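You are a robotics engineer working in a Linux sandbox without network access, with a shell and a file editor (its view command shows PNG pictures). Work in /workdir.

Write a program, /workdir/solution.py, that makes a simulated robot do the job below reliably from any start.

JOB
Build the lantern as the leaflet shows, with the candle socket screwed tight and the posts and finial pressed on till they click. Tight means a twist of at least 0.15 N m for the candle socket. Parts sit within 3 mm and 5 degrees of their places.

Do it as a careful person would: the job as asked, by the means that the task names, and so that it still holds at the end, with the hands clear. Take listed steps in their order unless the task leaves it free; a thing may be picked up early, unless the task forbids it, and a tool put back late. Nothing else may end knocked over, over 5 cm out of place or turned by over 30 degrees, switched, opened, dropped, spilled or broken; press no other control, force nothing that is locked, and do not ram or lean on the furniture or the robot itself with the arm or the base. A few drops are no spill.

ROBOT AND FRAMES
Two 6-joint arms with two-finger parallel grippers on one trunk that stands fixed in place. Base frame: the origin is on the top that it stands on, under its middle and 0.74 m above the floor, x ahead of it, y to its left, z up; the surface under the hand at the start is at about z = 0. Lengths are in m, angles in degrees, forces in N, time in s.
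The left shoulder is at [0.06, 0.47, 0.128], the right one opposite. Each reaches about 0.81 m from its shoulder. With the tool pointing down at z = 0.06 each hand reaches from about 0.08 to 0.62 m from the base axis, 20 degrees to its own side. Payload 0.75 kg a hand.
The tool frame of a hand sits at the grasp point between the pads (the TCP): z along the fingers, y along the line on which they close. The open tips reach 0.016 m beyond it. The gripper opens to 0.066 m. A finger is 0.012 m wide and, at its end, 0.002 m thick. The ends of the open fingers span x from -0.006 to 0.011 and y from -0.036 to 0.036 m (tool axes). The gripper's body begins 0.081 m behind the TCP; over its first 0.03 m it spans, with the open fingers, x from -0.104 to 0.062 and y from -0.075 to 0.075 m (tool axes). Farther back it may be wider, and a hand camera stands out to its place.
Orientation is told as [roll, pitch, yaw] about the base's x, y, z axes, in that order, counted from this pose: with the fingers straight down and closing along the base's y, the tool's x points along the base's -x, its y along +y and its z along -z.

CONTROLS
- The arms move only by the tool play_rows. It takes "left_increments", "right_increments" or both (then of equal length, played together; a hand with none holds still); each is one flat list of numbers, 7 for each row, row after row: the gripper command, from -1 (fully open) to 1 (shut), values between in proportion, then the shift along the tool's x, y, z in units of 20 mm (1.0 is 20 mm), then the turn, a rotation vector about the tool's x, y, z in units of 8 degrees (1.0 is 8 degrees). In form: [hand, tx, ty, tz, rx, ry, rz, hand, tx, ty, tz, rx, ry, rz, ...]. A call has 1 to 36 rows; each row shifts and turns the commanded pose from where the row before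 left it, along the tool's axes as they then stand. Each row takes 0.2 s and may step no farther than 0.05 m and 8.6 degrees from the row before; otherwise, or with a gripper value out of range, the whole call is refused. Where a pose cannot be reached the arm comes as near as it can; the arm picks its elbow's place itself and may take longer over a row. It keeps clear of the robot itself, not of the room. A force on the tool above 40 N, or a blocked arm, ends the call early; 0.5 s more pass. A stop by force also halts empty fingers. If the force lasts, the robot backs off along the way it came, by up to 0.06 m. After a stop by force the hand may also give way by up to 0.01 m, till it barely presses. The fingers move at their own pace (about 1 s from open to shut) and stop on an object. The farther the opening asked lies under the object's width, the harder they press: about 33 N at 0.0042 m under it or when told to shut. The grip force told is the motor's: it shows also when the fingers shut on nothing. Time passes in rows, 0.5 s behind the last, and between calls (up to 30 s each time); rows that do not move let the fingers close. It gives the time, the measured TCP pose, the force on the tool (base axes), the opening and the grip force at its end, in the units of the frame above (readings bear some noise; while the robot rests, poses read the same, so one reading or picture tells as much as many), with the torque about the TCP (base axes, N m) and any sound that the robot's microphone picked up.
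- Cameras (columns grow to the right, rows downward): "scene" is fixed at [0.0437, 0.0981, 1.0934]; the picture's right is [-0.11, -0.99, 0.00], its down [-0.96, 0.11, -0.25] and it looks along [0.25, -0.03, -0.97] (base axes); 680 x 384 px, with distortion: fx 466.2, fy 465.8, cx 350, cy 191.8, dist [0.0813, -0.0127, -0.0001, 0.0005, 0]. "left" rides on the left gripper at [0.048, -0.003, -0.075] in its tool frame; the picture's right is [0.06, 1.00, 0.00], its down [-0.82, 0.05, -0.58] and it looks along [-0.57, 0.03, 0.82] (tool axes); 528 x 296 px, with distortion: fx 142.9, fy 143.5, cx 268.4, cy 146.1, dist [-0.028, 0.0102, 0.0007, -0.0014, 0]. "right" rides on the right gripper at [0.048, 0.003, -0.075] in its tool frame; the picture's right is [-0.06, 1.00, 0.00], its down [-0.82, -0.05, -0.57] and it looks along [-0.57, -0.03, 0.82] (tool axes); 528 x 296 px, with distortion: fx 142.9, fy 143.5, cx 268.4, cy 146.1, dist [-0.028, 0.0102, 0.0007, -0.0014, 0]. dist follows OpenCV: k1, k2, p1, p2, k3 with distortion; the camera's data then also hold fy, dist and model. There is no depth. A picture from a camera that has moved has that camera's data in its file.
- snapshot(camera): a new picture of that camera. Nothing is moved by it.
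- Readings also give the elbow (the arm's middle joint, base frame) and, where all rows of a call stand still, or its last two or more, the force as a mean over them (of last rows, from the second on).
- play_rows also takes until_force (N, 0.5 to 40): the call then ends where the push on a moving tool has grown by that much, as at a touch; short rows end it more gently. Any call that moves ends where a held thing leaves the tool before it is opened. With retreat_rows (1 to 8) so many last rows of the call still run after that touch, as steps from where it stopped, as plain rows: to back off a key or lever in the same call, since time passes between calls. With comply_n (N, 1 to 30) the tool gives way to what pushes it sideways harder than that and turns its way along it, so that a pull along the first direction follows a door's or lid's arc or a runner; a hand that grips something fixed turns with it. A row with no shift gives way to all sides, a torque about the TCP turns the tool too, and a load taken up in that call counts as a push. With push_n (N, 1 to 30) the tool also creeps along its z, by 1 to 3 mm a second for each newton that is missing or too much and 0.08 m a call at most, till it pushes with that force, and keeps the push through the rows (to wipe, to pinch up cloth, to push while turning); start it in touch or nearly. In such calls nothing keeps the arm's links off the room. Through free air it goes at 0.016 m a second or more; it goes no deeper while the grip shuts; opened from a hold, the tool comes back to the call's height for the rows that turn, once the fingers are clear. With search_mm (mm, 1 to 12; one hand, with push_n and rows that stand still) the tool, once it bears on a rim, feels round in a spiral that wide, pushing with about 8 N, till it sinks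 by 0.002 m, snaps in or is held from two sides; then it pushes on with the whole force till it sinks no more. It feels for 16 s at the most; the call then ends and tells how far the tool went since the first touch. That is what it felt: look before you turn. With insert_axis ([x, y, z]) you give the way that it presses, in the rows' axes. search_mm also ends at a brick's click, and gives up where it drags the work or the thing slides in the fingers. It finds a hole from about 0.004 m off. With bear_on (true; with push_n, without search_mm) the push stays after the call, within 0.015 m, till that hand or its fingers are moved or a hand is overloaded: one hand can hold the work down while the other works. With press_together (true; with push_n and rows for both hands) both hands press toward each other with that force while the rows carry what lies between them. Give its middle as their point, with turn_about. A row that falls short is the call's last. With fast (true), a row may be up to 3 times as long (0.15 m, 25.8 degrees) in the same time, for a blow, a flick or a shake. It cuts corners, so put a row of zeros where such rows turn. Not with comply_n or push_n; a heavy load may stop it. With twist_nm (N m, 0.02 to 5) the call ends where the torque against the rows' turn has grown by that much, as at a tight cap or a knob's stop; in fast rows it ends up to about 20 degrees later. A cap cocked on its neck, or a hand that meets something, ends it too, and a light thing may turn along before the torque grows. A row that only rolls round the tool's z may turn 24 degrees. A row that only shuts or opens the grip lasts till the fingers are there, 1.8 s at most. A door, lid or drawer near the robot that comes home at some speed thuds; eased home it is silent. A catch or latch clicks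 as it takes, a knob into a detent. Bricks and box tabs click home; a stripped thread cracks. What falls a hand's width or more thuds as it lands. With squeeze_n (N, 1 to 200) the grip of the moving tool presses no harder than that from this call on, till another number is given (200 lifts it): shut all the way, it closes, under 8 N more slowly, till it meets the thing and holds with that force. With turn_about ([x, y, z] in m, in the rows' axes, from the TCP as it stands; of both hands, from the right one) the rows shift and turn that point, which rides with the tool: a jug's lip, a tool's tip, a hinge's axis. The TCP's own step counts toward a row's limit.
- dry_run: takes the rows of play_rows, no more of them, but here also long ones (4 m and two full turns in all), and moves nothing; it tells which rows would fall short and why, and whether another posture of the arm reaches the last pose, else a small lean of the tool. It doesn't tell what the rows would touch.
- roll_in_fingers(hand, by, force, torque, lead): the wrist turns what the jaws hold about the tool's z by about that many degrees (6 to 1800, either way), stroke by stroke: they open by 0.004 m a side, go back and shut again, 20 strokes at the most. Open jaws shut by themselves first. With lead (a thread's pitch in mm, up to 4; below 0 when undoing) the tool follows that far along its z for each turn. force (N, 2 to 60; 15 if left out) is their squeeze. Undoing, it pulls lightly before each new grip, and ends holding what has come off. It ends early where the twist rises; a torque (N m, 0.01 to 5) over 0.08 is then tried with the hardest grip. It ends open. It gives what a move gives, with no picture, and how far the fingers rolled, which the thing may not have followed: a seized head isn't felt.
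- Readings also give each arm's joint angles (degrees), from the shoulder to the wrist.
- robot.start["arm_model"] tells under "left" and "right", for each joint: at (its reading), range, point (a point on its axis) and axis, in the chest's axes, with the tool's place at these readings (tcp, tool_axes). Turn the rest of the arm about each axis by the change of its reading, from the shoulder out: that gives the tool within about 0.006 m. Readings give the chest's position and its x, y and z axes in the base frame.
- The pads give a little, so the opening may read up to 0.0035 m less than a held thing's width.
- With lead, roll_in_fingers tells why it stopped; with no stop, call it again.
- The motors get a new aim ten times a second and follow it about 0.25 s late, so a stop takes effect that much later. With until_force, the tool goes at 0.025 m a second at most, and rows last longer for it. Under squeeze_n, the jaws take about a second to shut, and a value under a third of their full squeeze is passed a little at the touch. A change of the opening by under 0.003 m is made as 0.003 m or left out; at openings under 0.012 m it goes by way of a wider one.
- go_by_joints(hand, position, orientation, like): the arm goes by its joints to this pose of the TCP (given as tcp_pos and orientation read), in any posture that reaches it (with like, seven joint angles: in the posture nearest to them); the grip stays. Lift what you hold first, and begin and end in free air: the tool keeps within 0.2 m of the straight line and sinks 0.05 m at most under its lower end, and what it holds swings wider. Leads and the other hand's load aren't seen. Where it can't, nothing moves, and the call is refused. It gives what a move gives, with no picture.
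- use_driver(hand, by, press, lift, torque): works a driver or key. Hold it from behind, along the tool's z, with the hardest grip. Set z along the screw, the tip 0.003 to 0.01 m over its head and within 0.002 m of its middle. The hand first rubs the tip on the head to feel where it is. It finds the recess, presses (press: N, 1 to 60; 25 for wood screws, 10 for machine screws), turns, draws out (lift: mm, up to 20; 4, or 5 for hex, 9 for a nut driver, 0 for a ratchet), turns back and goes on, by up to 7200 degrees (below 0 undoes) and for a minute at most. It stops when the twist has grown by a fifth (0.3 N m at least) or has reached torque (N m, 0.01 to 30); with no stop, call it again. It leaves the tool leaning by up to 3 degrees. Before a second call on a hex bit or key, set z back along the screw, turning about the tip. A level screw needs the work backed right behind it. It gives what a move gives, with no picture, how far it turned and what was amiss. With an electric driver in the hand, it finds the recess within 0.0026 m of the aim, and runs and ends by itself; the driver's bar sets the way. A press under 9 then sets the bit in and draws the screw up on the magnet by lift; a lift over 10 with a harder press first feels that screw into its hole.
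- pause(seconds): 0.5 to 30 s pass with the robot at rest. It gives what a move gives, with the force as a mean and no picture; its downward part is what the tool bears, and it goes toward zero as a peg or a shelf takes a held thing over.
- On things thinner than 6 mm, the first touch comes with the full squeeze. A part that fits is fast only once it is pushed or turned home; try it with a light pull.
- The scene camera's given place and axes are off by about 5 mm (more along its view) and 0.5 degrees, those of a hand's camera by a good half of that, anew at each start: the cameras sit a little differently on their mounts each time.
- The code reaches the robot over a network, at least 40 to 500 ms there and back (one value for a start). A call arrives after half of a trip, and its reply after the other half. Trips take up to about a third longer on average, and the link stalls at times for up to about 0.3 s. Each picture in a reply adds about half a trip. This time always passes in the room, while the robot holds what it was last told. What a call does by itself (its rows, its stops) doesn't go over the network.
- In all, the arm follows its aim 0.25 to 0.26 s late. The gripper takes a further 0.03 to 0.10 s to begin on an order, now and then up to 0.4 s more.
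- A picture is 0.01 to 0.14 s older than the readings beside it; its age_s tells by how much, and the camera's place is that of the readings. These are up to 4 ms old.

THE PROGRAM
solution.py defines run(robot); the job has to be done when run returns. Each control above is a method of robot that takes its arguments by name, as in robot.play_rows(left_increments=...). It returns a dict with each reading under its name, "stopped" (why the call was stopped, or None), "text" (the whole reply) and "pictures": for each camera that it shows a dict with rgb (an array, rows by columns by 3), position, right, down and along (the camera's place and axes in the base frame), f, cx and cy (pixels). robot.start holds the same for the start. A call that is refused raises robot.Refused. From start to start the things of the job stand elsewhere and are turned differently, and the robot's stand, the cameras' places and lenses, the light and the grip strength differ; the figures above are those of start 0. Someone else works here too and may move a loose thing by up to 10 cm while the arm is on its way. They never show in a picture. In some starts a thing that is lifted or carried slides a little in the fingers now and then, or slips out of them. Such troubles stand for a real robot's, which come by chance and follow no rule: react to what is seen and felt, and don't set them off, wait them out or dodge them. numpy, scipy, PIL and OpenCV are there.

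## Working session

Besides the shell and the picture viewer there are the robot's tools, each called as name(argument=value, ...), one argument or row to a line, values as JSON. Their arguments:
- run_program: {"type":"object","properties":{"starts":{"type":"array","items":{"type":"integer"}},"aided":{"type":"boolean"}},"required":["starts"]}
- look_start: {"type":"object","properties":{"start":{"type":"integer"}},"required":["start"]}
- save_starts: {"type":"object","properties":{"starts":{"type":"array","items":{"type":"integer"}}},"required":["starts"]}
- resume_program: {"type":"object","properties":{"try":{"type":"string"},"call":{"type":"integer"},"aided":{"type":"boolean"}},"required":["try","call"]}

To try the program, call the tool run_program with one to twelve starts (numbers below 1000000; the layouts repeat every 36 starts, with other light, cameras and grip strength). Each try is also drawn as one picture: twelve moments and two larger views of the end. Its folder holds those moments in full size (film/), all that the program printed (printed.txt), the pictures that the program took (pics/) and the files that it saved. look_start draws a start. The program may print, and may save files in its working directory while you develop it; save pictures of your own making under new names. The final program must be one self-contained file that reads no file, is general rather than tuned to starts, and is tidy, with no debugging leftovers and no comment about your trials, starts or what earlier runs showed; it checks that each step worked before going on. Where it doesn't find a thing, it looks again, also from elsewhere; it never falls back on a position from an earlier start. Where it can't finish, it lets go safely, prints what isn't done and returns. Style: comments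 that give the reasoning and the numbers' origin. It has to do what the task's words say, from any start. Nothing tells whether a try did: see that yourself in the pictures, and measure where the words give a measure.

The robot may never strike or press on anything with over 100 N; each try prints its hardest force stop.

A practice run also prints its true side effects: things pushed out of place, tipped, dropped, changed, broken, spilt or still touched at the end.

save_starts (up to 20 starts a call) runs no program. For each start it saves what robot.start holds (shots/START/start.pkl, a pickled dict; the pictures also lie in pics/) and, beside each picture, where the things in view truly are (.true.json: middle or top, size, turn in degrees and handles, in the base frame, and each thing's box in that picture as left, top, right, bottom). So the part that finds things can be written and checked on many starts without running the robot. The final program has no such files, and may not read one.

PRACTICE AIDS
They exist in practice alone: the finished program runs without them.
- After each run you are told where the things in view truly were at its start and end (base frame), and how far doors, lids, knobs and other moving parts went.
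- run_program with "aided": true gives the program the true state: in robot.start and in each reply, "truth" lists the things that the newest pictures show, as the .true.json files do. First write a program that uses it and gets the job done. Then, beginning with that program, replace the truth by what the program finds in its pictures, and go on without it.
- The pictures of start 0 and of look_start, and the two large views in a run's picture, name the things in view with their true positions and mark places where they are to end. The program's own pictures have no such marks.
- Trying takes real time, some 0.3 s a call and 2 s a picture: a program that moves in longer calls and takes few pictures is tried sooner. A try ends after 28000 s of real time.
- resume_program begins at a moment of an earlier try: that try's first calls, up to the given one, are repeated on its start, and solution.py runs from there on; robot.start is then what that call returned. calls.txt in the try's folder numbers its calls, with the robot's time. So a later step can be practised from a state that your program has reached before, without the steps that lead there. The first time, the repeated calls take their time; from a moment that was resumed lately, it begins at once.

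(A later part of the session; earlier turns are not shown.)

View /workdir/v/a.png

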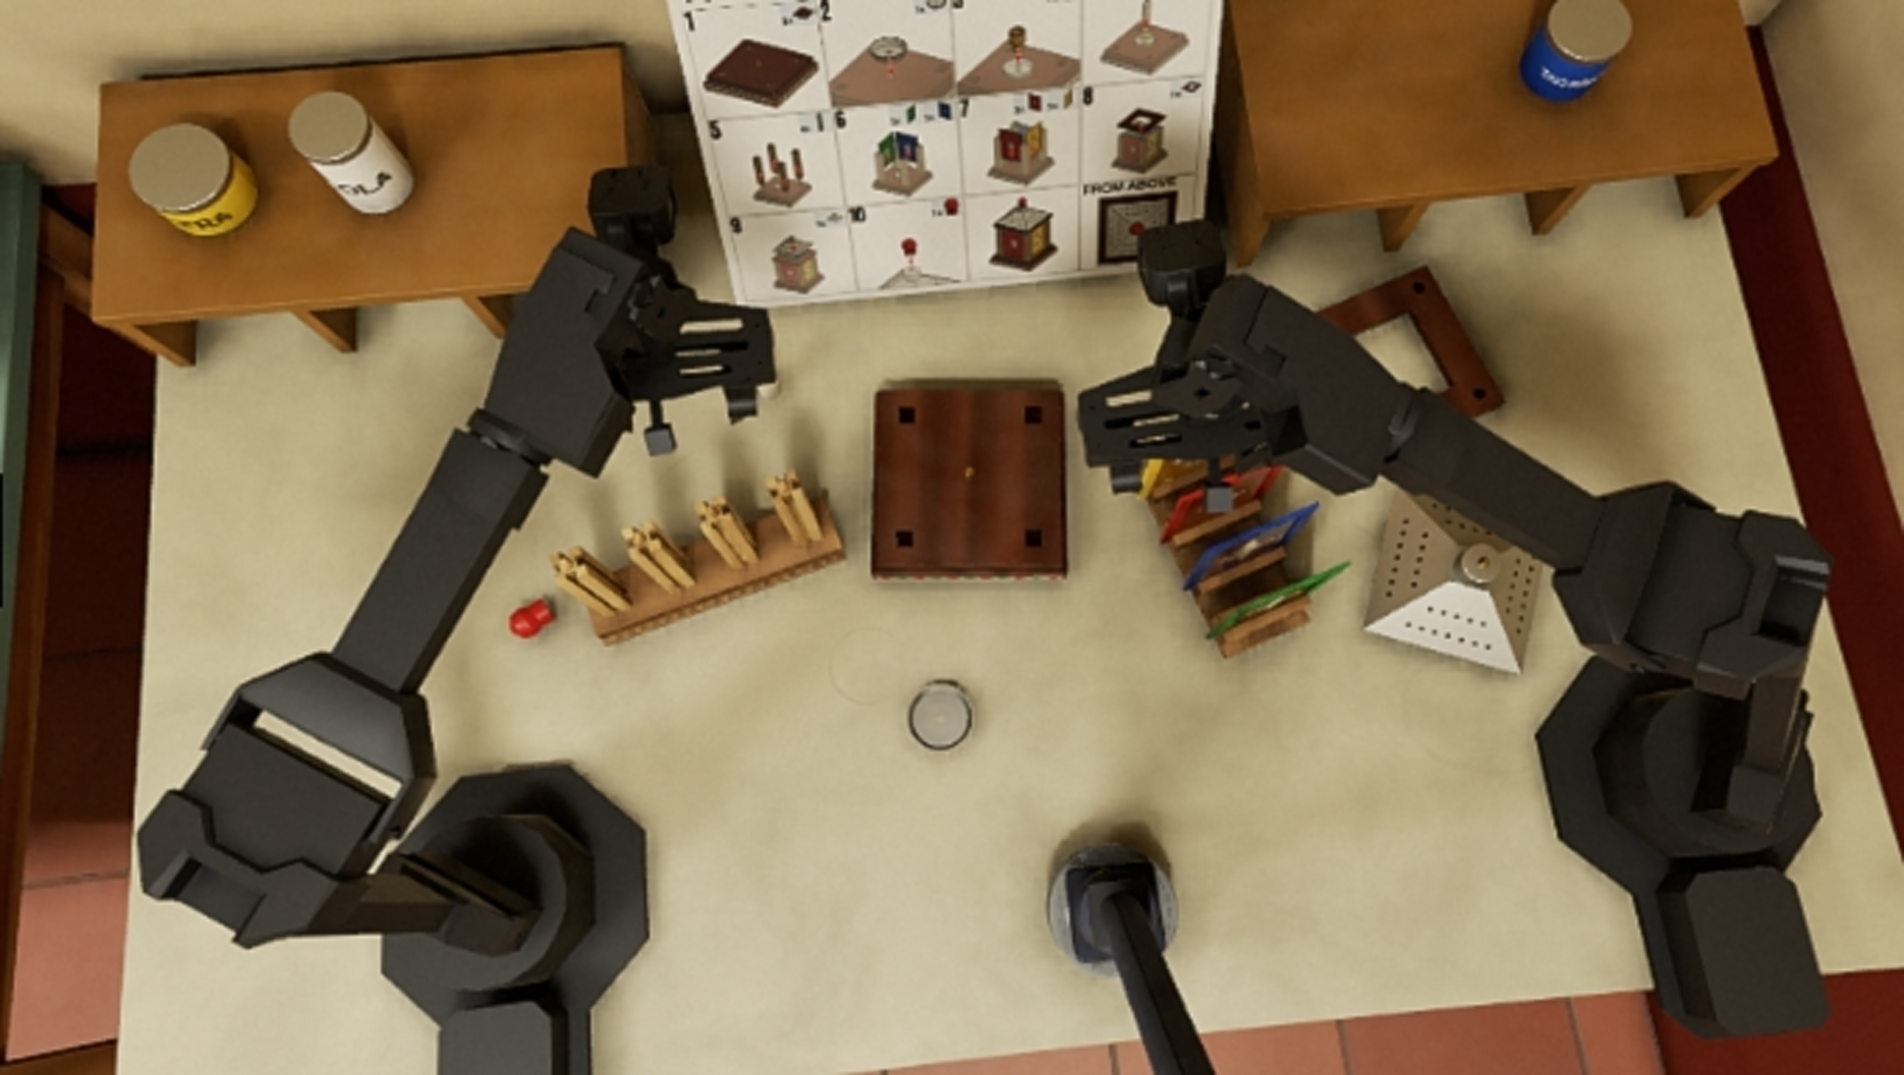

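View /workdir/v/b.png

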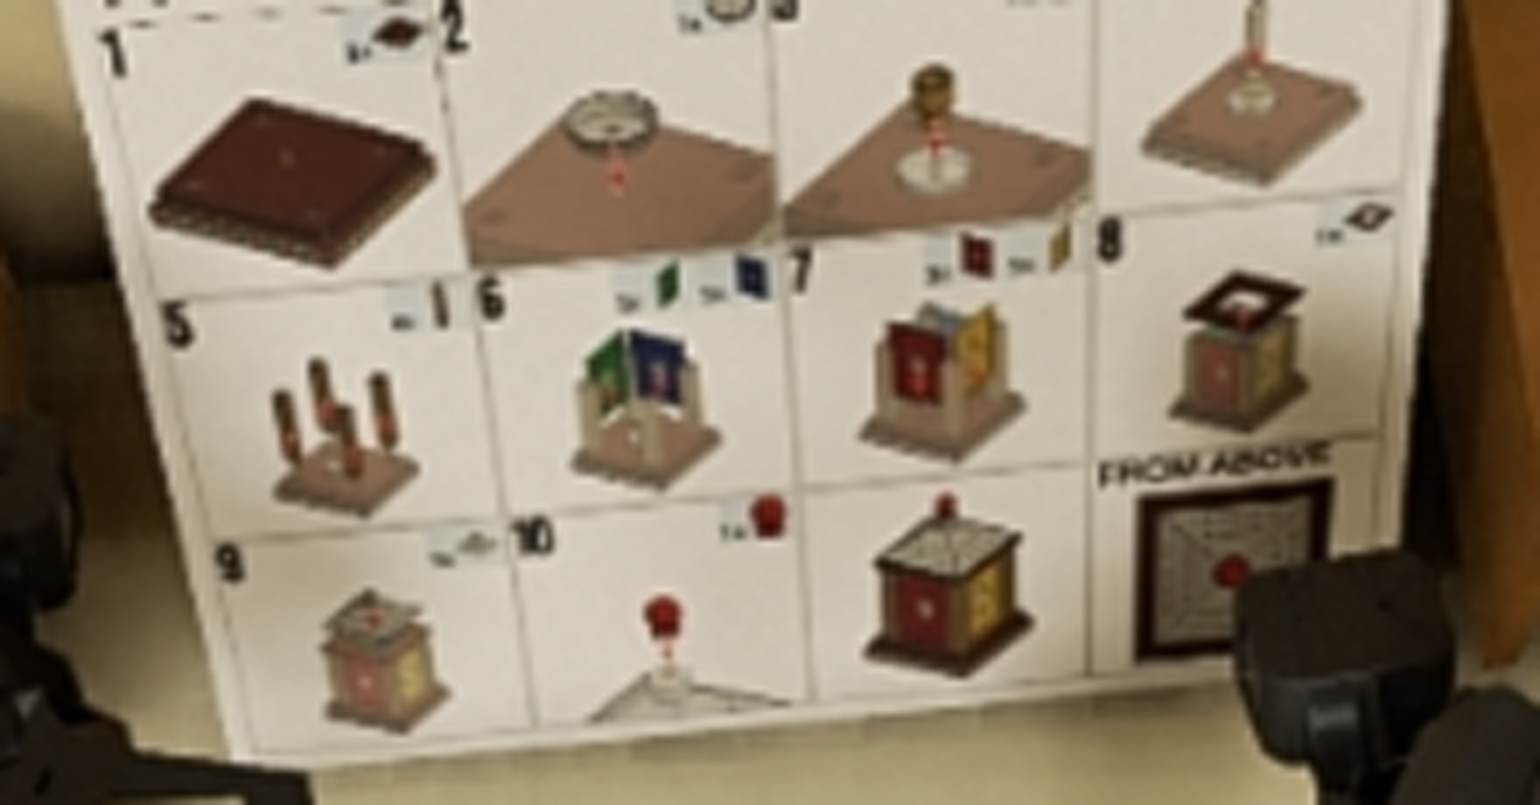

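View /workdir/v/m0.png

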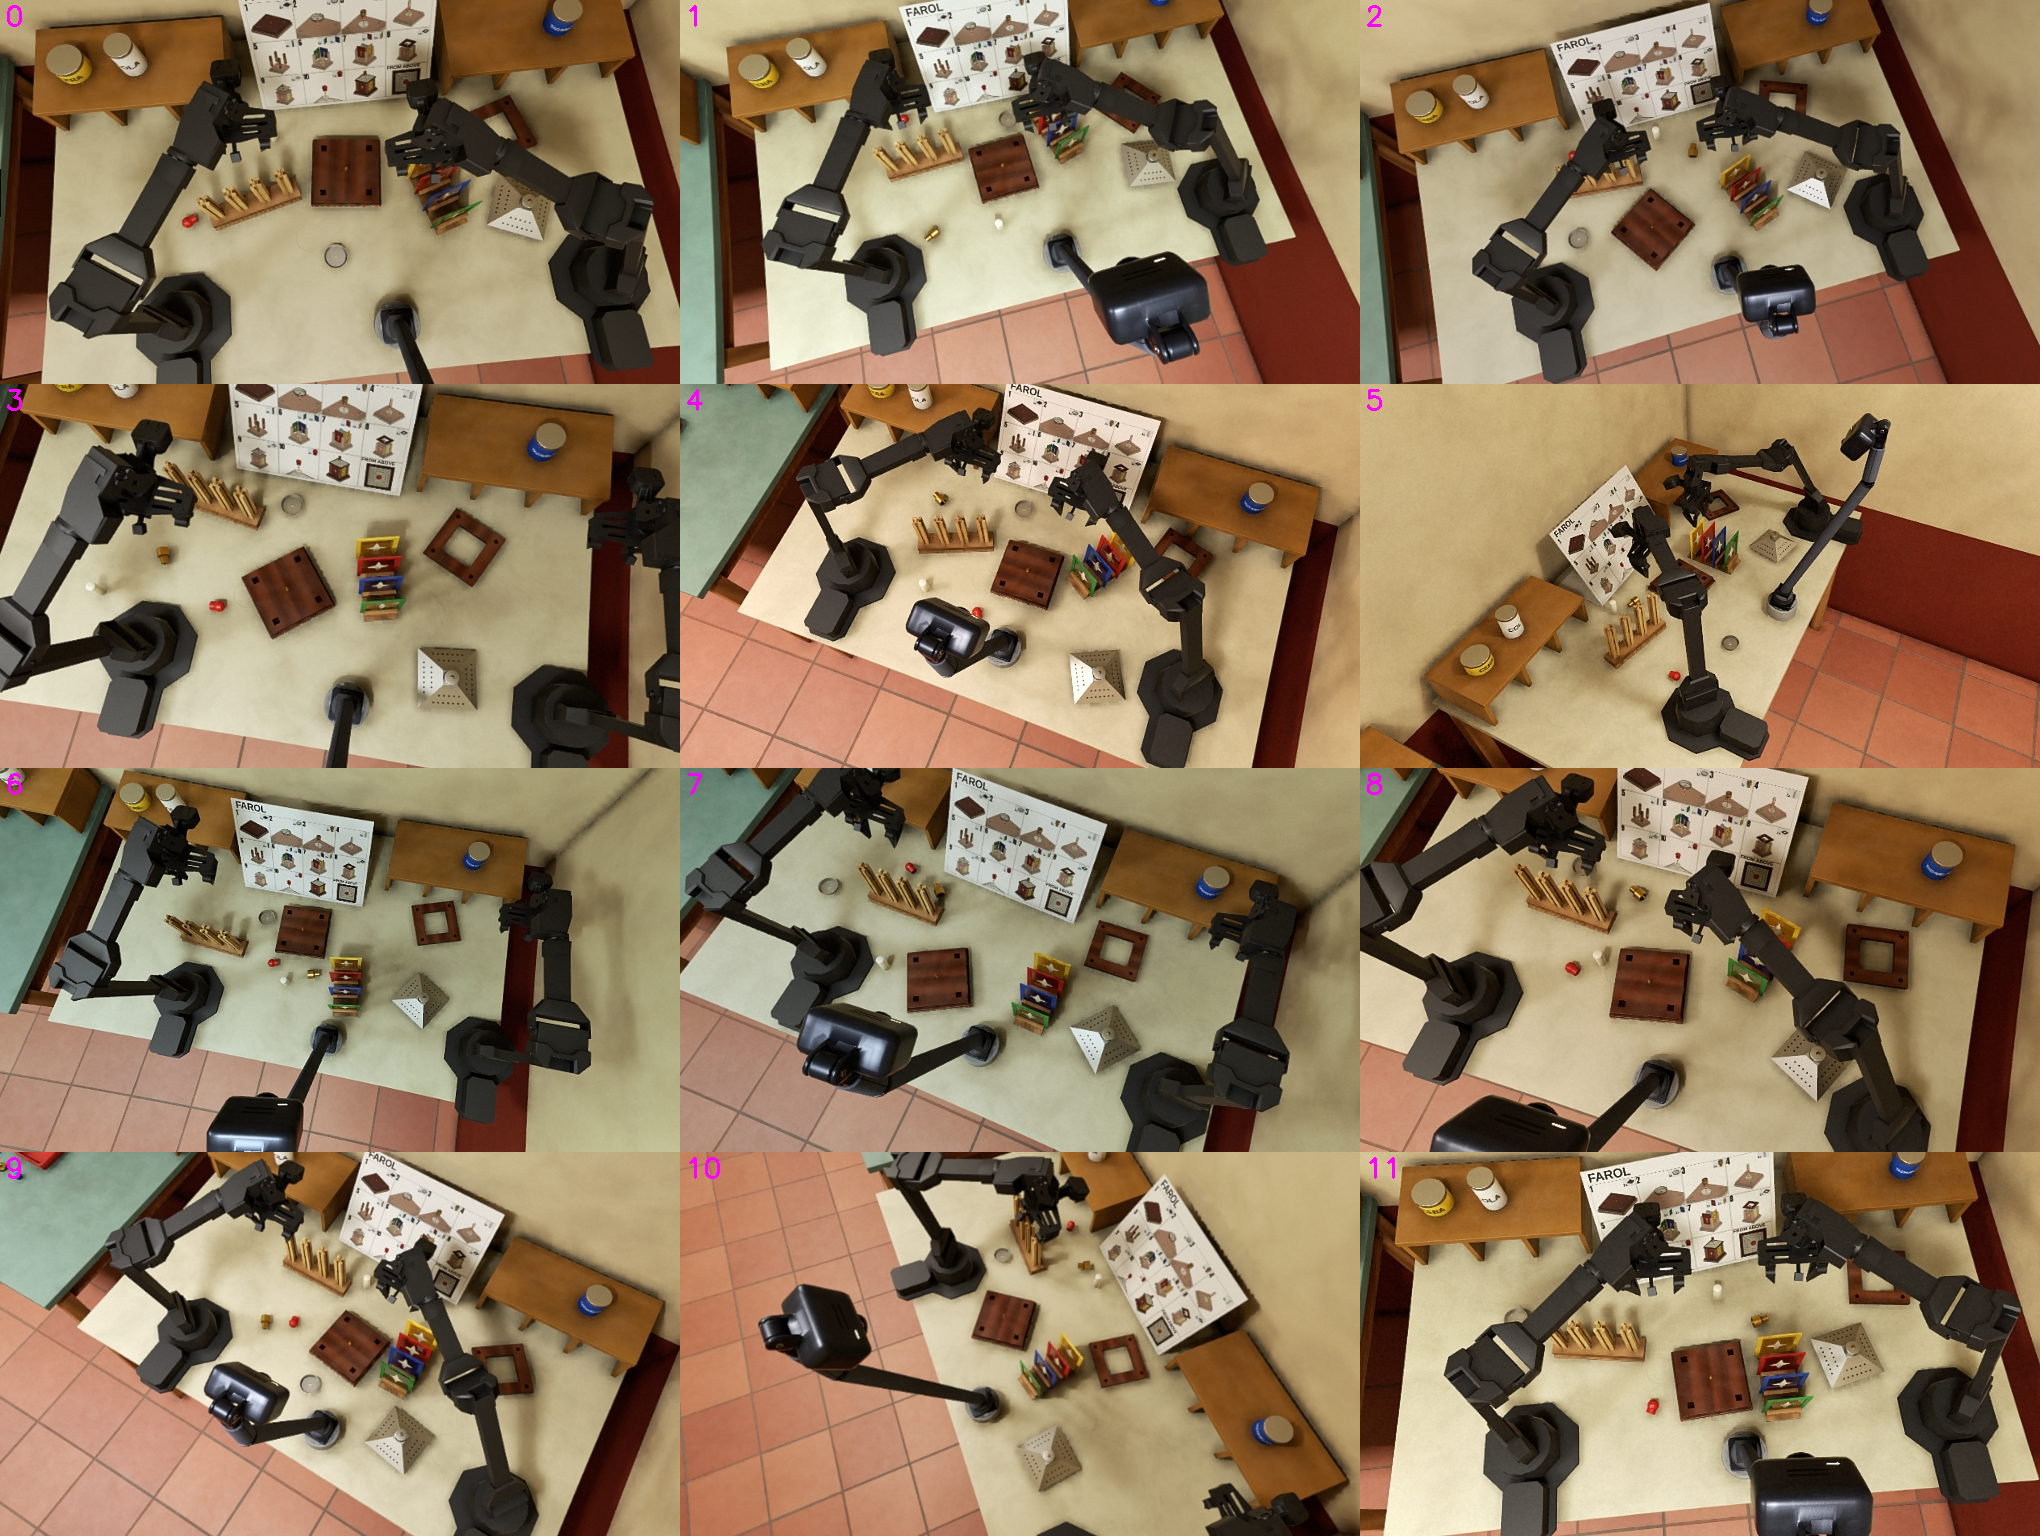

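View /workdir/v/m1.png

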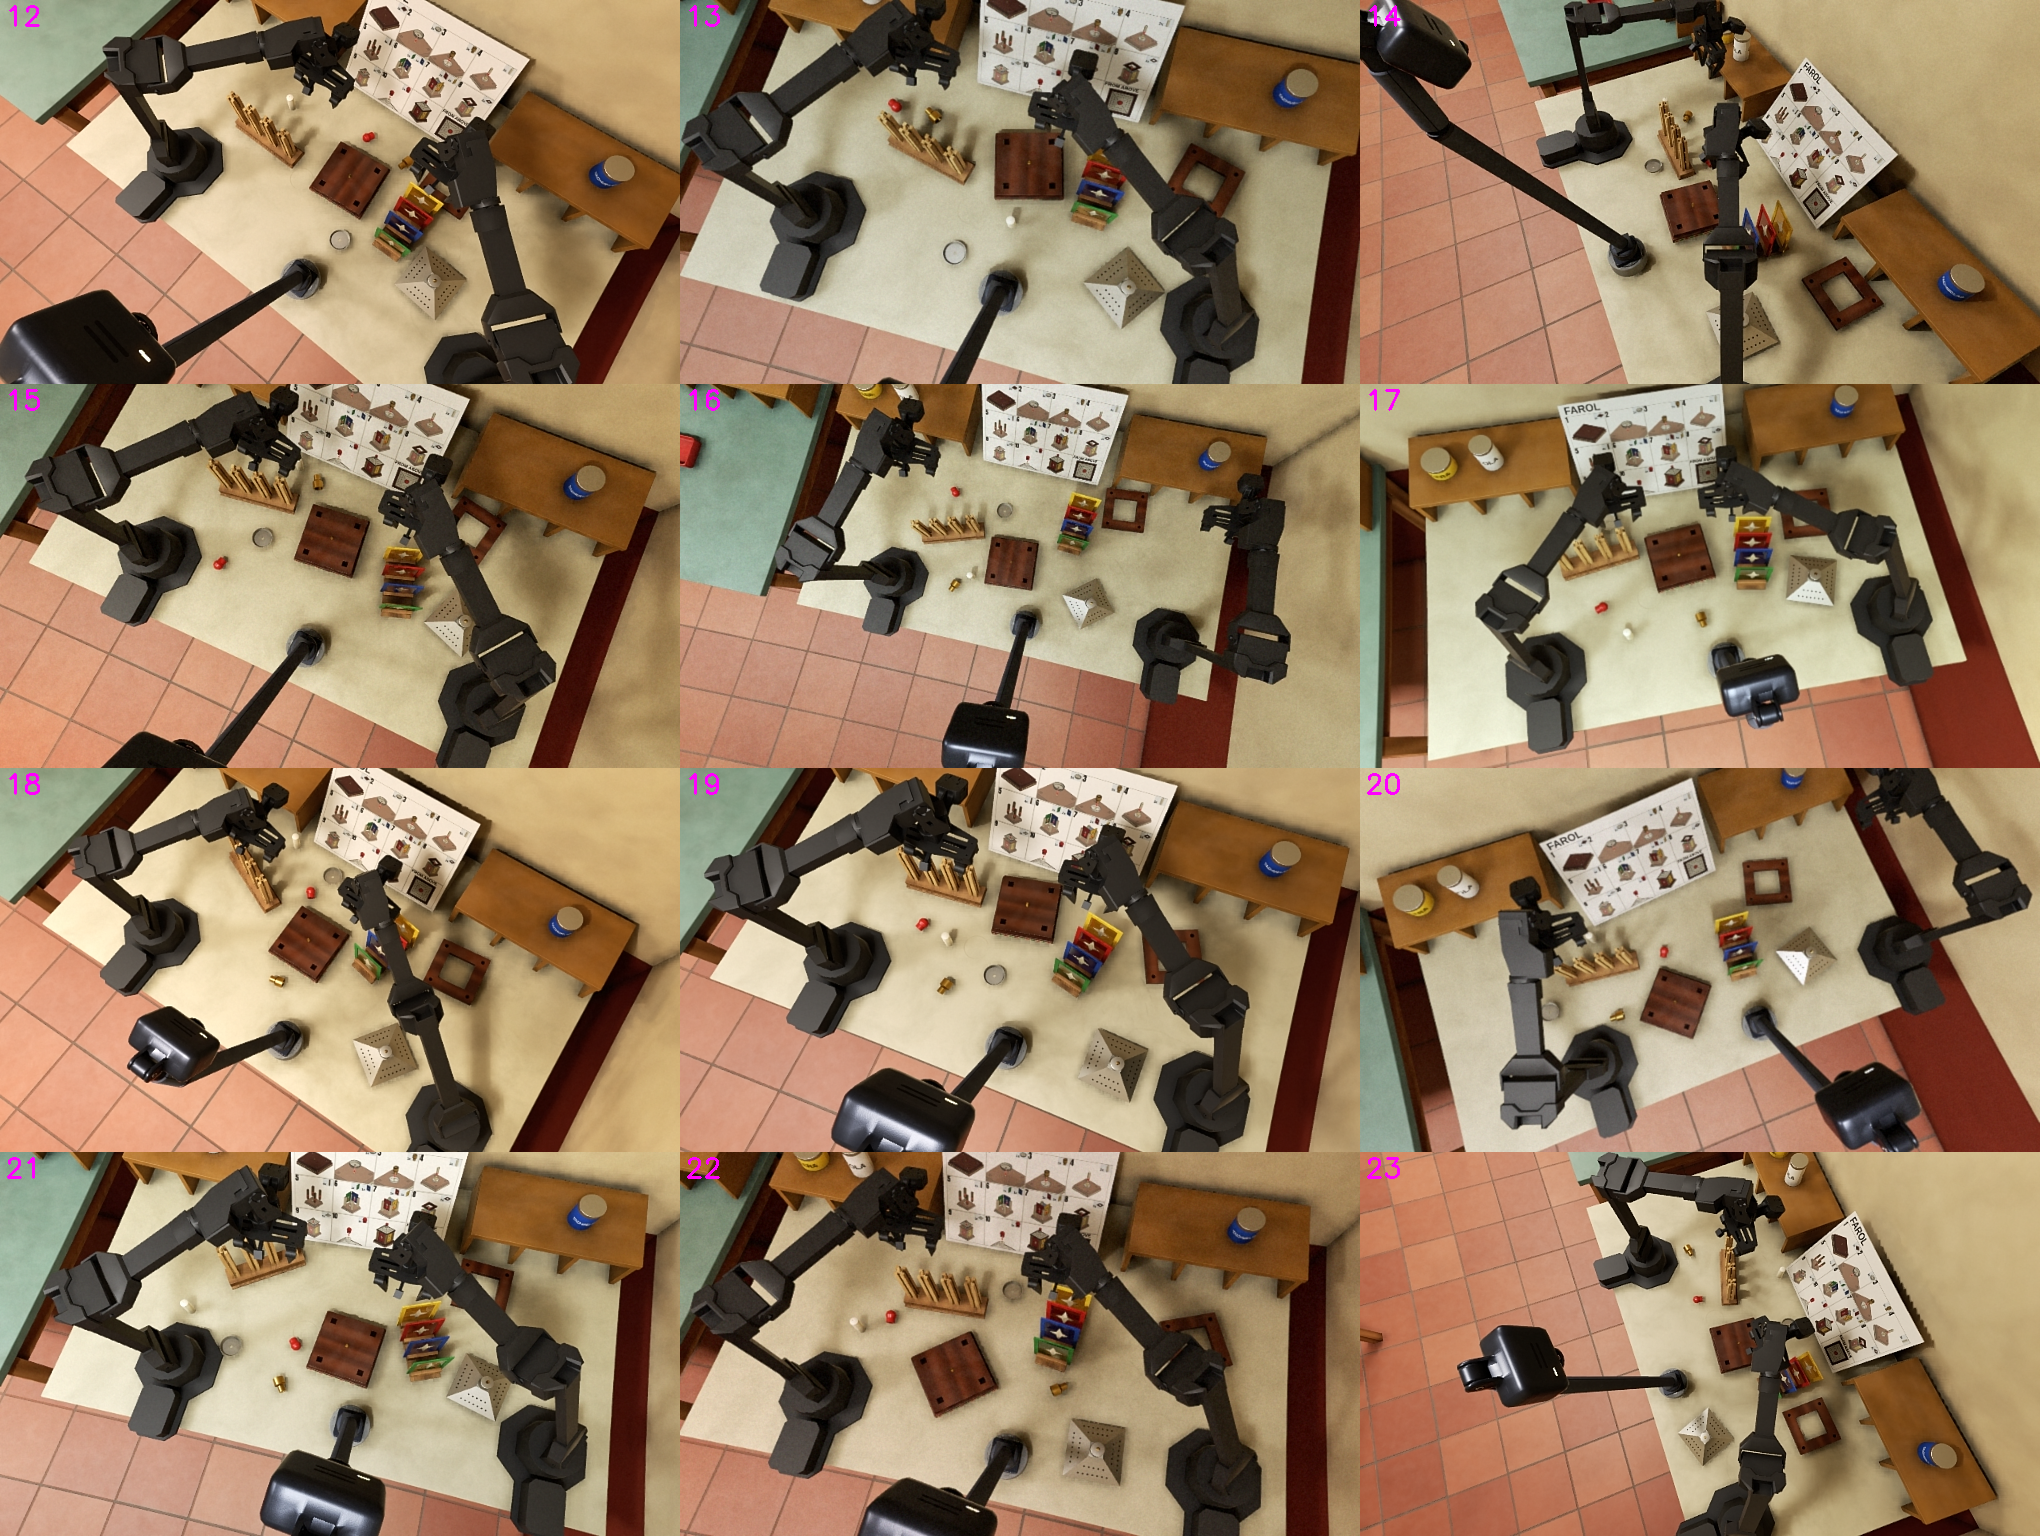

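View /workdir/v/m2.png

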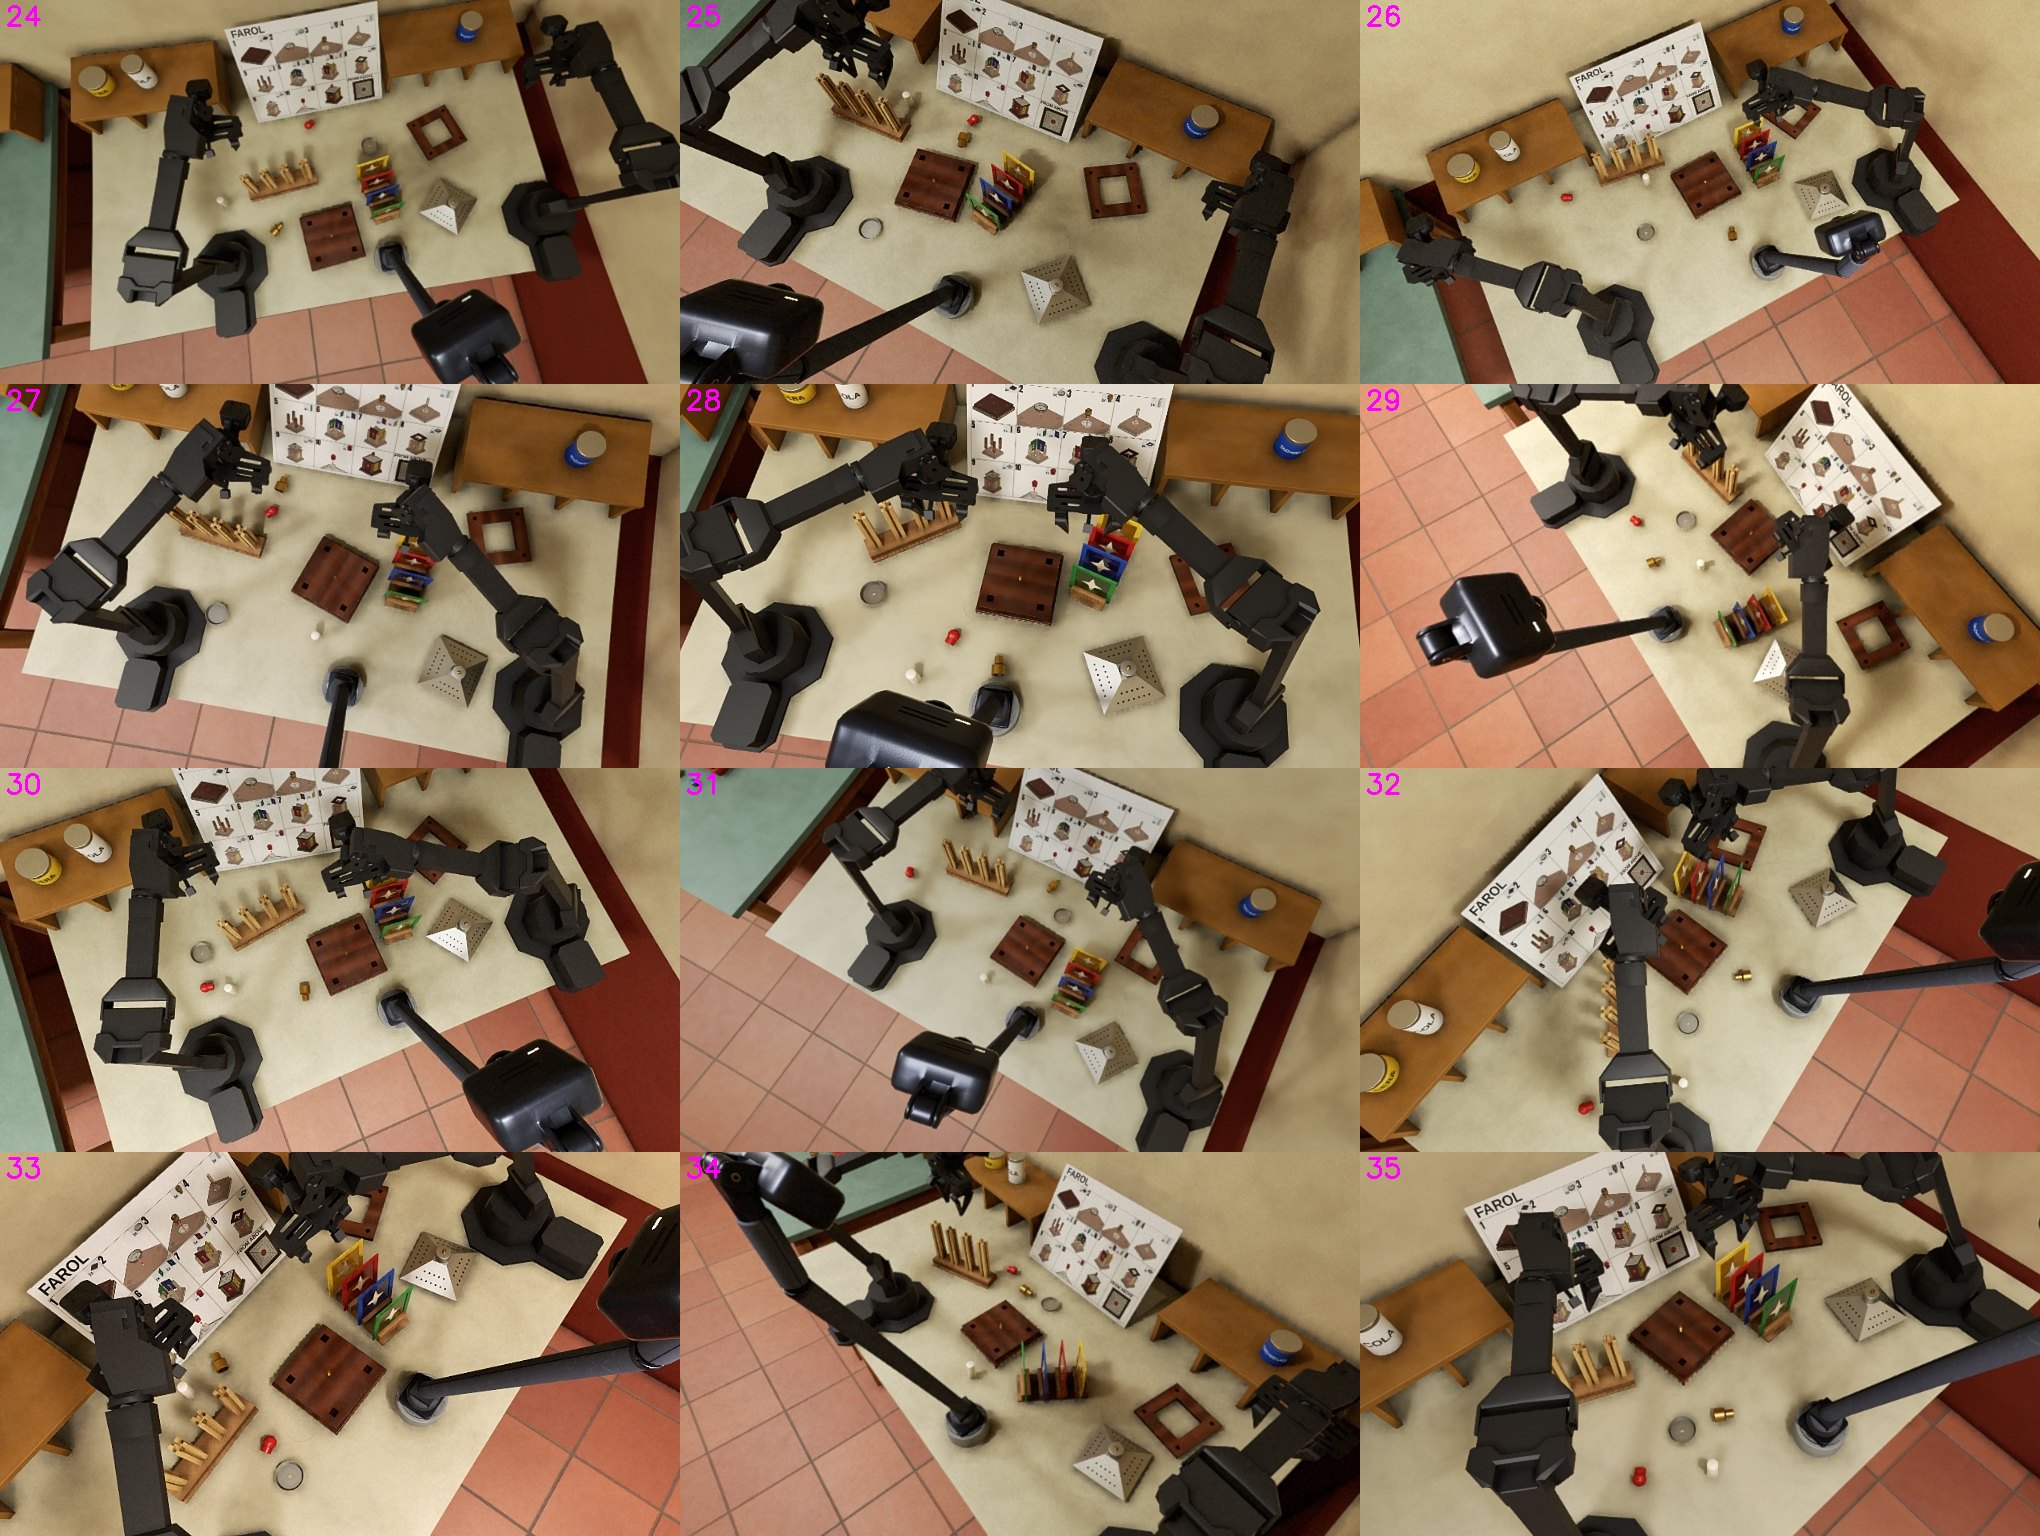

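```bash
cd /workdir; cat > tr.py <<'E'
import json,pickle,numpy as np
def truth(i):
    T=[]
    for c in ['scene','left','right']:
        for t in json.load(open(f'/workdir/shots/{i}/pics/000_{c}.true.json'))['things']:
            if not any(u['name']==t['name'] and u['centre']==t['centre'] for u in T): T.append(t)
    return T
def start(i): return pickle.load(open(f'/workdir/shots/{i}/start.pkl','rb'))
E
python3 - <<'E'
from tr import *
names=set()
for i in range(36):
    T=truth(i); s=start(i)
    names|={t['name'] for t in T}
    def g(n):
        t=[t for t in T if t['name']==n]
        if not t: return '   --    '
        t=t[0]; return '%.2f,%5.2f,%4d'%(t['centre'][0],t['centre'][1],t['yaw'])+('/%d'%t['tilt'] if t['tilt']>2 else '')
    print(i,' | '.join(g(n) for n in ['lantern base','drip dish','candle socket','lantern candle','post holder','red pane','top frame','tin roof','roof finial']))
print(names)
for i in range(0,36,2):
    s=start(i); p=s['pictures']
    print(i,p['scene']['position'],p['scene']['f'],p['scene']['rgb'].shape,p['left']['f'],p['left']['rgb'].shape,s['arm_model']['left']['point'][1],s['chest position'],s['left_tcp_pos'],s['right_tcp_pos'])
E
```

```text
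0 0.36, 0.07, 174 | 0.17, 0.12,-153 | 0.51, 0.38, 117/90 | 0.47, 0.24, 107 | 0.31, 0.30, -75 | 0.31,-0.13, -72 | 0.43,-0.31,  18 | 0.24,-0.33, -23 | 0.28, 0.45, -59/82
1 0.28, 0.10, -87 | 0.42, 0.05, -20 | 0.13, 0.33, 112/90 | 0.12, 0.15, -39 | 0.35, 0.31, -86 | 0.37,-0.07, -72 | 0.39,-0.31, 130 | 0.20,-0.31,  84 | 0.49, 0.35, 133/82
2 0.18, 0.17,  35 | 0.21, 0.37, -79 | 0.38,-0.00, -16/90 | 0.45, 0.09, -13 | 0.36, 0.27, -95 | 0.22,-0.11, -70 | 0.45,-0.30,-111 | 0.20,-0.32, 138 | 0.45, 0.34, 156/82
3 0.24, 0.18,-143 | 0.46, 0.21, 100 | 0.28, 0.49,-158/90 | 0.17, 0.61,-101 |    --     | 0.32,-0.02, -76 | 0.42,-0.22, -28 | 0.10,-0.22,  97 | 0.18, 0.34,  92/82
4 0.22, 0.01, -88 | 0.42, 0.10, 156 | 0.36, 0.34,  45/90 | 0.09, 0.27,  78 |    --     | 0.33,-0.19,-123 | 0.42,-0.37, -18 | 0.02,-0.26,-155 | 0.07, 0.10,-143/82
5 0.35, 0.06,-100 | 0.09, 0.21,  69 | 0.45, 0.21,  71/90 | 0.49, 0.27,  64 |    --     | 0.33,-0.11, -92 | 0.45,-0.40, 147 | 0.14,-0.27,  77 | 0.18, 0.39,   2/82
6 0.34, 0.15,  93 | 0.36, 0.29,  -8 | 0.20, 0.09, -75/90 | 0.15, 0.17, -89 |    --     | 0.20,-0.02, -81 | 0.46,-0.28,-162 | 0.18,-0.27,-123 | 0.21, 0.23, -71/82
7 0.12, 0.18, 118 | 0.26, 0.60,  75 | 0.37, 0.30,  48/90 | 0.10, 0.33,  -4 |    --     | 0.20,-0.10, -91 | 0.39,-0.24, -88 | 0.14,-0.29,  49 | 0.41, 0.41,-111/82
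8 0.21, 0.09, 103 | 0.46, 0.37, -17 | 0.42, 0.21,  62/90 | 0.23, 0.22,-176 |    --     | 0.36,-0.14,-105 | 0.44,-0.39, -81 | 0.16,-0.31,  64 | 0.19, 0.28,-108/82
9 0.24, 0.06, -98 | 0.10, 0.10,  51 | 0.19, 0.31,-165/90 | 0.45, 0.12,-107 |    --     | 0.30,-0.10, -90 | 0.41,-0.34,  36 | 0.09,-0.19, 171 | 0.23, 0.24,  12/82
10 0.15, 0.23,  53 | 0.23, 0.46, 144 | 0.47, 0.32, 162/90 | 0.48, 0.24, -47 |    --     | 0.24, 0.03, -77 | 0.43,-0.02, -99 | 0.12,-0.20,-174 | 0.49, 0.48,-134/82
11 0.18, 0.06,   4 | 0.38, 0.52, 171 | 0.32,-0.08,-100/90 | 0.39, 0.02, -50 |    --     | 0.19,-0.10, -89 | 0.41,-0.38,  83 | 0.21,-0.27,  13 | 0.13, 0.20, 157/82
12 0.29, 0.06,   5 | 0.14,-0.02, 100 | 0.43,-0.04, 158/90 | 0.38, 0.34, -30 |    --     | 0.30,-0.13, -90 | 0.46,-0.18, 179 | 0.19,-0.27, -95 | 0.43, 0.10, -26/82
13 0.31, 0.02,  15 | 0.06, 0.13, -10 | 0.37, 0.29,  37/90 | 0.16, 0.02, -99 | 0.28, 0.26,-104 | 0.32,-0.16, -93 | 0.38,-0.40, -16 | 0.09,-0.27,-126 | 0.37, 0.38,  59/82
14 0.22, 0.06,  81 | 0.18, 0.28,-154 | 0.37, 0.43,-139/90 | 0.32, 0.51, -72 |    --     | 0.36,-0.12,-100 | 0.47,-0.33,-180 | 0.19,-0.30,  87 | 0.35, 0.21, -89/82
15 0.29, 0.06, -83 | 0.22, 0.24, -52 | 0.43, 0.17,  34/90 | 0.45, 0.24, 165 | 0.33, 0.30, -80 | 0.28,-0.15, -71 | 0.48,-0.28,-102 | 0.23,-0.34, -20 | 0.10, 0.31, -16/82
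16 0.20, 0.09,-175 | 0.38, 0.16, 153 | 0.08, 0.27, 140/90 | 0.12, 0.22,  28 |    --     | 0.40,-0.10, -93 | 0.47,-0.25,  95 | 0.12,-0.20, 129 | 0.40, 0.35,  42/82
17 0.31, 0.07,  96 | 0.46, 0.26,  34 | 0.12, 0.04,-176/90 | 0.12, 0.24, -67 |    --     | 0.30,-0.13,-100 | 0.39,-0.31,  86 | 0.18,-0.28, 162 | 0.21, 0.31, 107/82
18 0.26, 0.10, -90 | 0.48, 0.17, 130 | 0.12, 0.12, 114/90 | 0.50, 0.31,  78 |    --     | 0.38,-0.09,-102 | 0.42,-0.29,  96 | 0.12,-0.24,-126 | 0.40, 0.19,-142/82
19 0.36, 0.09, -79 | 0.16, 0.10, 173 | 0.09, 0.21, 148/90 | 0.20, 0.25,-113 |    --     | 0.30,-0.11,-104 | 0.38,-0.32,  22 | 0.06,-0.26, -93 | 0.22, 0.33, 159/82
20 0.14, 0.21,-130 | 0.25, 0.56, 102 | 0.17, 0.38,  94/90 | 0.42, 0.38, 170 |    --     | 0.26,-0.02, -95 | 0.40,-0.19,  74 | 0.14,-0.21, -74 | 0.30, 0.19, 151/82
21 0.20, 0.06, -95 | 0.13, 0.35, -16 | 0.06, 0.20,-154/90 | 0.20, 0.49,-119 |    --     | 0.27,-0.12, -68 | 0.45,-0.27, 176 | 0.18,-0.30,-104 | 0.17, 0.19,  43/82
22 0.17, 0.17,  38 | 0.43, 0.08,  49 | 0.19,-0.09, -57/90 | 0.24, 0.44,  82 |    --     | 0.35,-0.07, -97 | 0.38,-0.40,  22 | 0.06,-0.20,   2 | 0.29, 0.38,-169/82
23 0.26, 0.05,  84 | 0.46, 0.06,  69 | 0.22, 0.46, -86/90 | 0.50, 0.25, -47 |    --     | 0.39,-0.11, -86 | 0.39,-0.29,  91 | 0.04,-0.20,  19 | 0.18, 0.26, -11/82
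24 0.09, 0.16,  96 | 0.37,-0.00,  78 | 0.14, 0.33, -43/90 | 0.25, 0.47, 138 |    --     | 0.23, 0.00, -81 | 0.38,-0.23,-162 | 0.13,-0.21,-131 | 0.47, 0.18, -57/82
25 0.23, 0.19, -79 | 0.05, 0.28,-147 | 0.38, 0.20,-166/90 | 0.41, 0.39,-156 |    --     | 0.30, 0.01, -99 | 0.44,-0.24,  34 | 0.13,-0.21,  46 | 0.45, 0.20, 158/82
26 0.31, 0.04, -88 | 0.26, 0.28, -17 | 0.13, 0.05, -27/90 | 0.41, 0.20,  93 |    --     | 0.34,-0.14, -92 | 0.41,-0.33,-158 | 0.11,-0.26, -99 | 0.48, 0.45,-116/82
27 0.26, 0.07, -19 | 0.12, 0.34,  -6 | 0.48, 0.25,  -7/90 | 0.11, 0.09, 104 |    --     | 0.33,-0.12, -94 | 0.45,-0.33,-164 | 0.09,-0.26, 164 | 0.41, 0.26, 132/82
28 0.28,-0.01,  87 | 0.21, 0.31,-179 | 0.09, 0.01,  28/90 | 0.04, 0.17, 116 |    --     | 0.36,-0.19,-108 | 0.35,-0.43, -69 | 0.11,-0.25,-156 | 0.14, 0.12, 159/82
29 0.34, 0.08,   9 | 0.21, 0.23,  66 | 0.07, 0.17,   8/90 | 0.17, 0.08, 159 |    --     | 0.22,-0.12, -98 | 0.46,-0.34,  -9 | 0.20,-0.29,-153 | 0.09, 0.30, 107/82
30 0.18, 0.06,  91 | 0.34, 0.42, 151 | 0.13, 0.20, 147/90 | 0.21, 0.38,-129 |    --     | 0.28,-0.09, -95 | 0.37,-0.27,-155 | 0.13,-0.25, -56 | 0.25, 0.44,-101/82
31 0.20, 0.10,  85 | 0.35, 0.06,-110 | 0.42, 0.13, 167/90 | 0.06, 0.16,  16 | 0.34, 0.36, -83 | 0.20,-0.08, -86 | 0.38,-0.23, 176 | 0.05,-0.25, 146 | 0.24, 0.56,  30/82
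32 0.31, 0.06,  -4 | 0.19, 0.21,  79 | 0.15, 0.03,  42/90 | 0.12, 0.33, 143 |    --     | 0.38,-0.11, -78 | 0.38,-0.29,  14 | 0.09,-0.28, -26 | 0.27, 0.50,-123/82
33 0.18, 0.07,  88 | 0.12, 0.27, -95 | 0.38, 0.17, -17/90 | 0.39, 0.25, 175 |    --     | 0.23,-0.12,-102 | 0.38,-0.30,-160 | 0.13,-0.28, 100 | 0.19, 0.24, 102/82
34 0.23, 0.18, -89 | 0.42, 0.18, -51 | 0.39, 0.27, -71/90 | 0.09, 0.12,-113 |    --     | 0.25,-0.05,-125 | 0.41,-0.30,  -5 | 0.21,-0.28, -76 | 0.42, 0.37, 109/82
35 0.34, 0.07,   8 | 0.18, 0.20,   0 | 0.15, 0.12,-133/90 | 0.07, 0.21, 102 | 0.39, 0.30,-112 | 0.33,-0.11, -88 | 0.43,-0.35, -31 | 0.13,-0.30,-103 | 0.15, 0.32, -42/82
{'red pane', 'pane holder', 'top frame', 'roof finial', 'yellow pane', 'tin roof', 'grooved post', 'blue pane', 'tack tin', 'post holder', 'green pane', 'lantern candle', 'lantern base', 'candle socket', 'drip dish'}
0 [0.0437 0.0981 1.0934] 466.2 (384, 680, 3) 142.9 (296, 528, 3) [0.06, 0.47, 0.0] [-0.0001, -0.0001, 0.1279] [0.3627, 0.2702, 0.2612] [0.2819, -0.057, 0.2679]
2 [-0.157   0.0976  1.4004] 509.2 (384, 680, 3) 142.9 (296, 528, 3) [0.06, 0.47, 0.0] [0.0002, 0.0, 0.1281] [0.301, 0.1866, 0.2461] [0.2782, -0.0736, 0.2686]
4 [-0.2474 -0.1718  1.364 ] 509.2 (384, 680, 3) 142.9 (296, 528, 3) [0.06, 0.47, 0.0] [0.0001, -0.0001, 0.1278] [0.3588, 0.2136, 0.2208] [0.3429, -0.0756, 0.2196]
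6 [-0.0065 -0.0873  1.1438] 347.6 (384, 680, 3) 142.9 (296, 528, 3) [0.06, 0.47, 0.0] [-0.0001, 0.0, 0.128] [0.3289, 0.378, 0.335] [0.3946, -0.469, 0.202]
8 [-0.0597 -0.1424  1.0959] 482.9 (384, 680, 3) 142.9 (296, 528, 3) [0.06, 0.47, 0.0] [0.0, -0.0, 0.128] [0.3258, 0.2625, 0.2694] [0.2864, -0.0181, 0.2198]
10 [ 0.0488 -0.2628  1.135 ] 387.3 (384, 680, 3) 142.9 (296, 528, 3) [0.06, 0.47, 0.0] [0.0001, 0.0002, 0.1279] [0.2892, 0.303, 0.3002] [0.3945, -0.4695, 0.2022]
12 [ 0.0307 -0.1335  1.0045] 367.4 (384, 680, 3) 142.9 (296, 528, 3) [0.06, 0.47, 0.0] [0.0, 0.0001, 0.128] [0.3703, 0.195, 0.2217] [0.3254, -0.1353, 0.2516]
14 [ 0.0111 -0.4892  0.9336] 367.2 (384, 680, 3) 142.9 (296, 528, 3) [0.06, 0.47, 0.0] [0.0001, -0.0, 0.1278] [0.4413, 0.3994, 0.2216] [0.2877, 0.0042, 0.2197]
16 [ 0.0459 -0.0196  1.1125] 319.0 (384, 680, 3) 142.9 (296, 528, 3) [0.06, 0.47, 0.0] [0.0, 0.0001, 0.1278] [0.353, 0.3629, 0.2885] [0.3948, -0.4695, 0.2024]
18 [-0.0663 -0.2497  1.3819] 509.2 (384, 680, 3) 142.9 (296, 528, 3) [0.06, 0.47, 0.0] [0.0001, 0.0, 0.1279] [0.3229, 0.2673, 0.2919] [0.35, -0.0306, 0.2186]
20 [0.0087 0.1591 1.1832] 391.3 (384, 680, 3) 142.9 (296, 528, 3) [0.06, 0.47, 0.0] [0.0, -0.0, 0.1278] [0.304, 0.3773, 0.3536] [0.3944, -0.4699, 0.202]
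22 [-0.08   -0.0923  1.089 ] 443.4 (384, 680, 3) 142.9 (296, 528, 3) [0.06, 0.47, 0.0] [0.0, -0.0, 0.128] [0.3874, 0.2841, 0.2221] [0.348, -0.0491, 0.2201]
24 [-0.0475  0.1235  1.1233] 362.2 (384, 680, 3) 142.9 (296, 528, 3) [0.06, 0.47, 0.0] [-0.0001, -0.0001, 0.1279] [0.323, 0.3907, 0.2729] [0.3949, -0.4698, 0.2021]
26 [-0.2248  0.3169  1.5174] 509.2 (384, 680, 3) 142.9 (296, 528, 3) [0.06, 0.47, 0.0] [0.0002, -0.0, 0.1282] [0.3168, 0.7274, 0.2451] [0.3151, -0.1584, 0.2572]
28 [-0.1327 -0.0922  1.0596] 509.2 (384, 680, 3) 142.9 (296, 528, 3) [0.06, 0.47, 0.0] [0.0001, -0.0001, 0.1282] [0.3208, 0.1482, 0.2218] [0.3273, -0.129, 0.2213]
30 [-0.0095  0.1381  1.0852] 403.1 (384, 680, 3) 142.9 (296, 528, 3) [0.06, 0.47, 0.0] [-0.0, -0.0001, 0.128] [0.4209, 0.3218, 0.2223] [0.2866, -0.0132, 0.2196]
32 [0.0368 0.3254 1.0761] 433.7 (384, 680, 3) 142.9 (296, 528, 3) [0.06, 0.47, 0.0] [-0.0002, -0.0001, 0.1281] [0.3163, 0.159, 0.2716] [0.335, -0.1084, 0.2509]
34 [-0.1769 -0.4737  0.9308] 425.6 (384, 680, 3) 142.9 (296, 528, 3) [0.06, 0.47, 0.0] [0.0, -0.0001, 0.1279] [0.2685, 0.4017, 0.2983] [0.3946, -0.4695, 0.2021]
```

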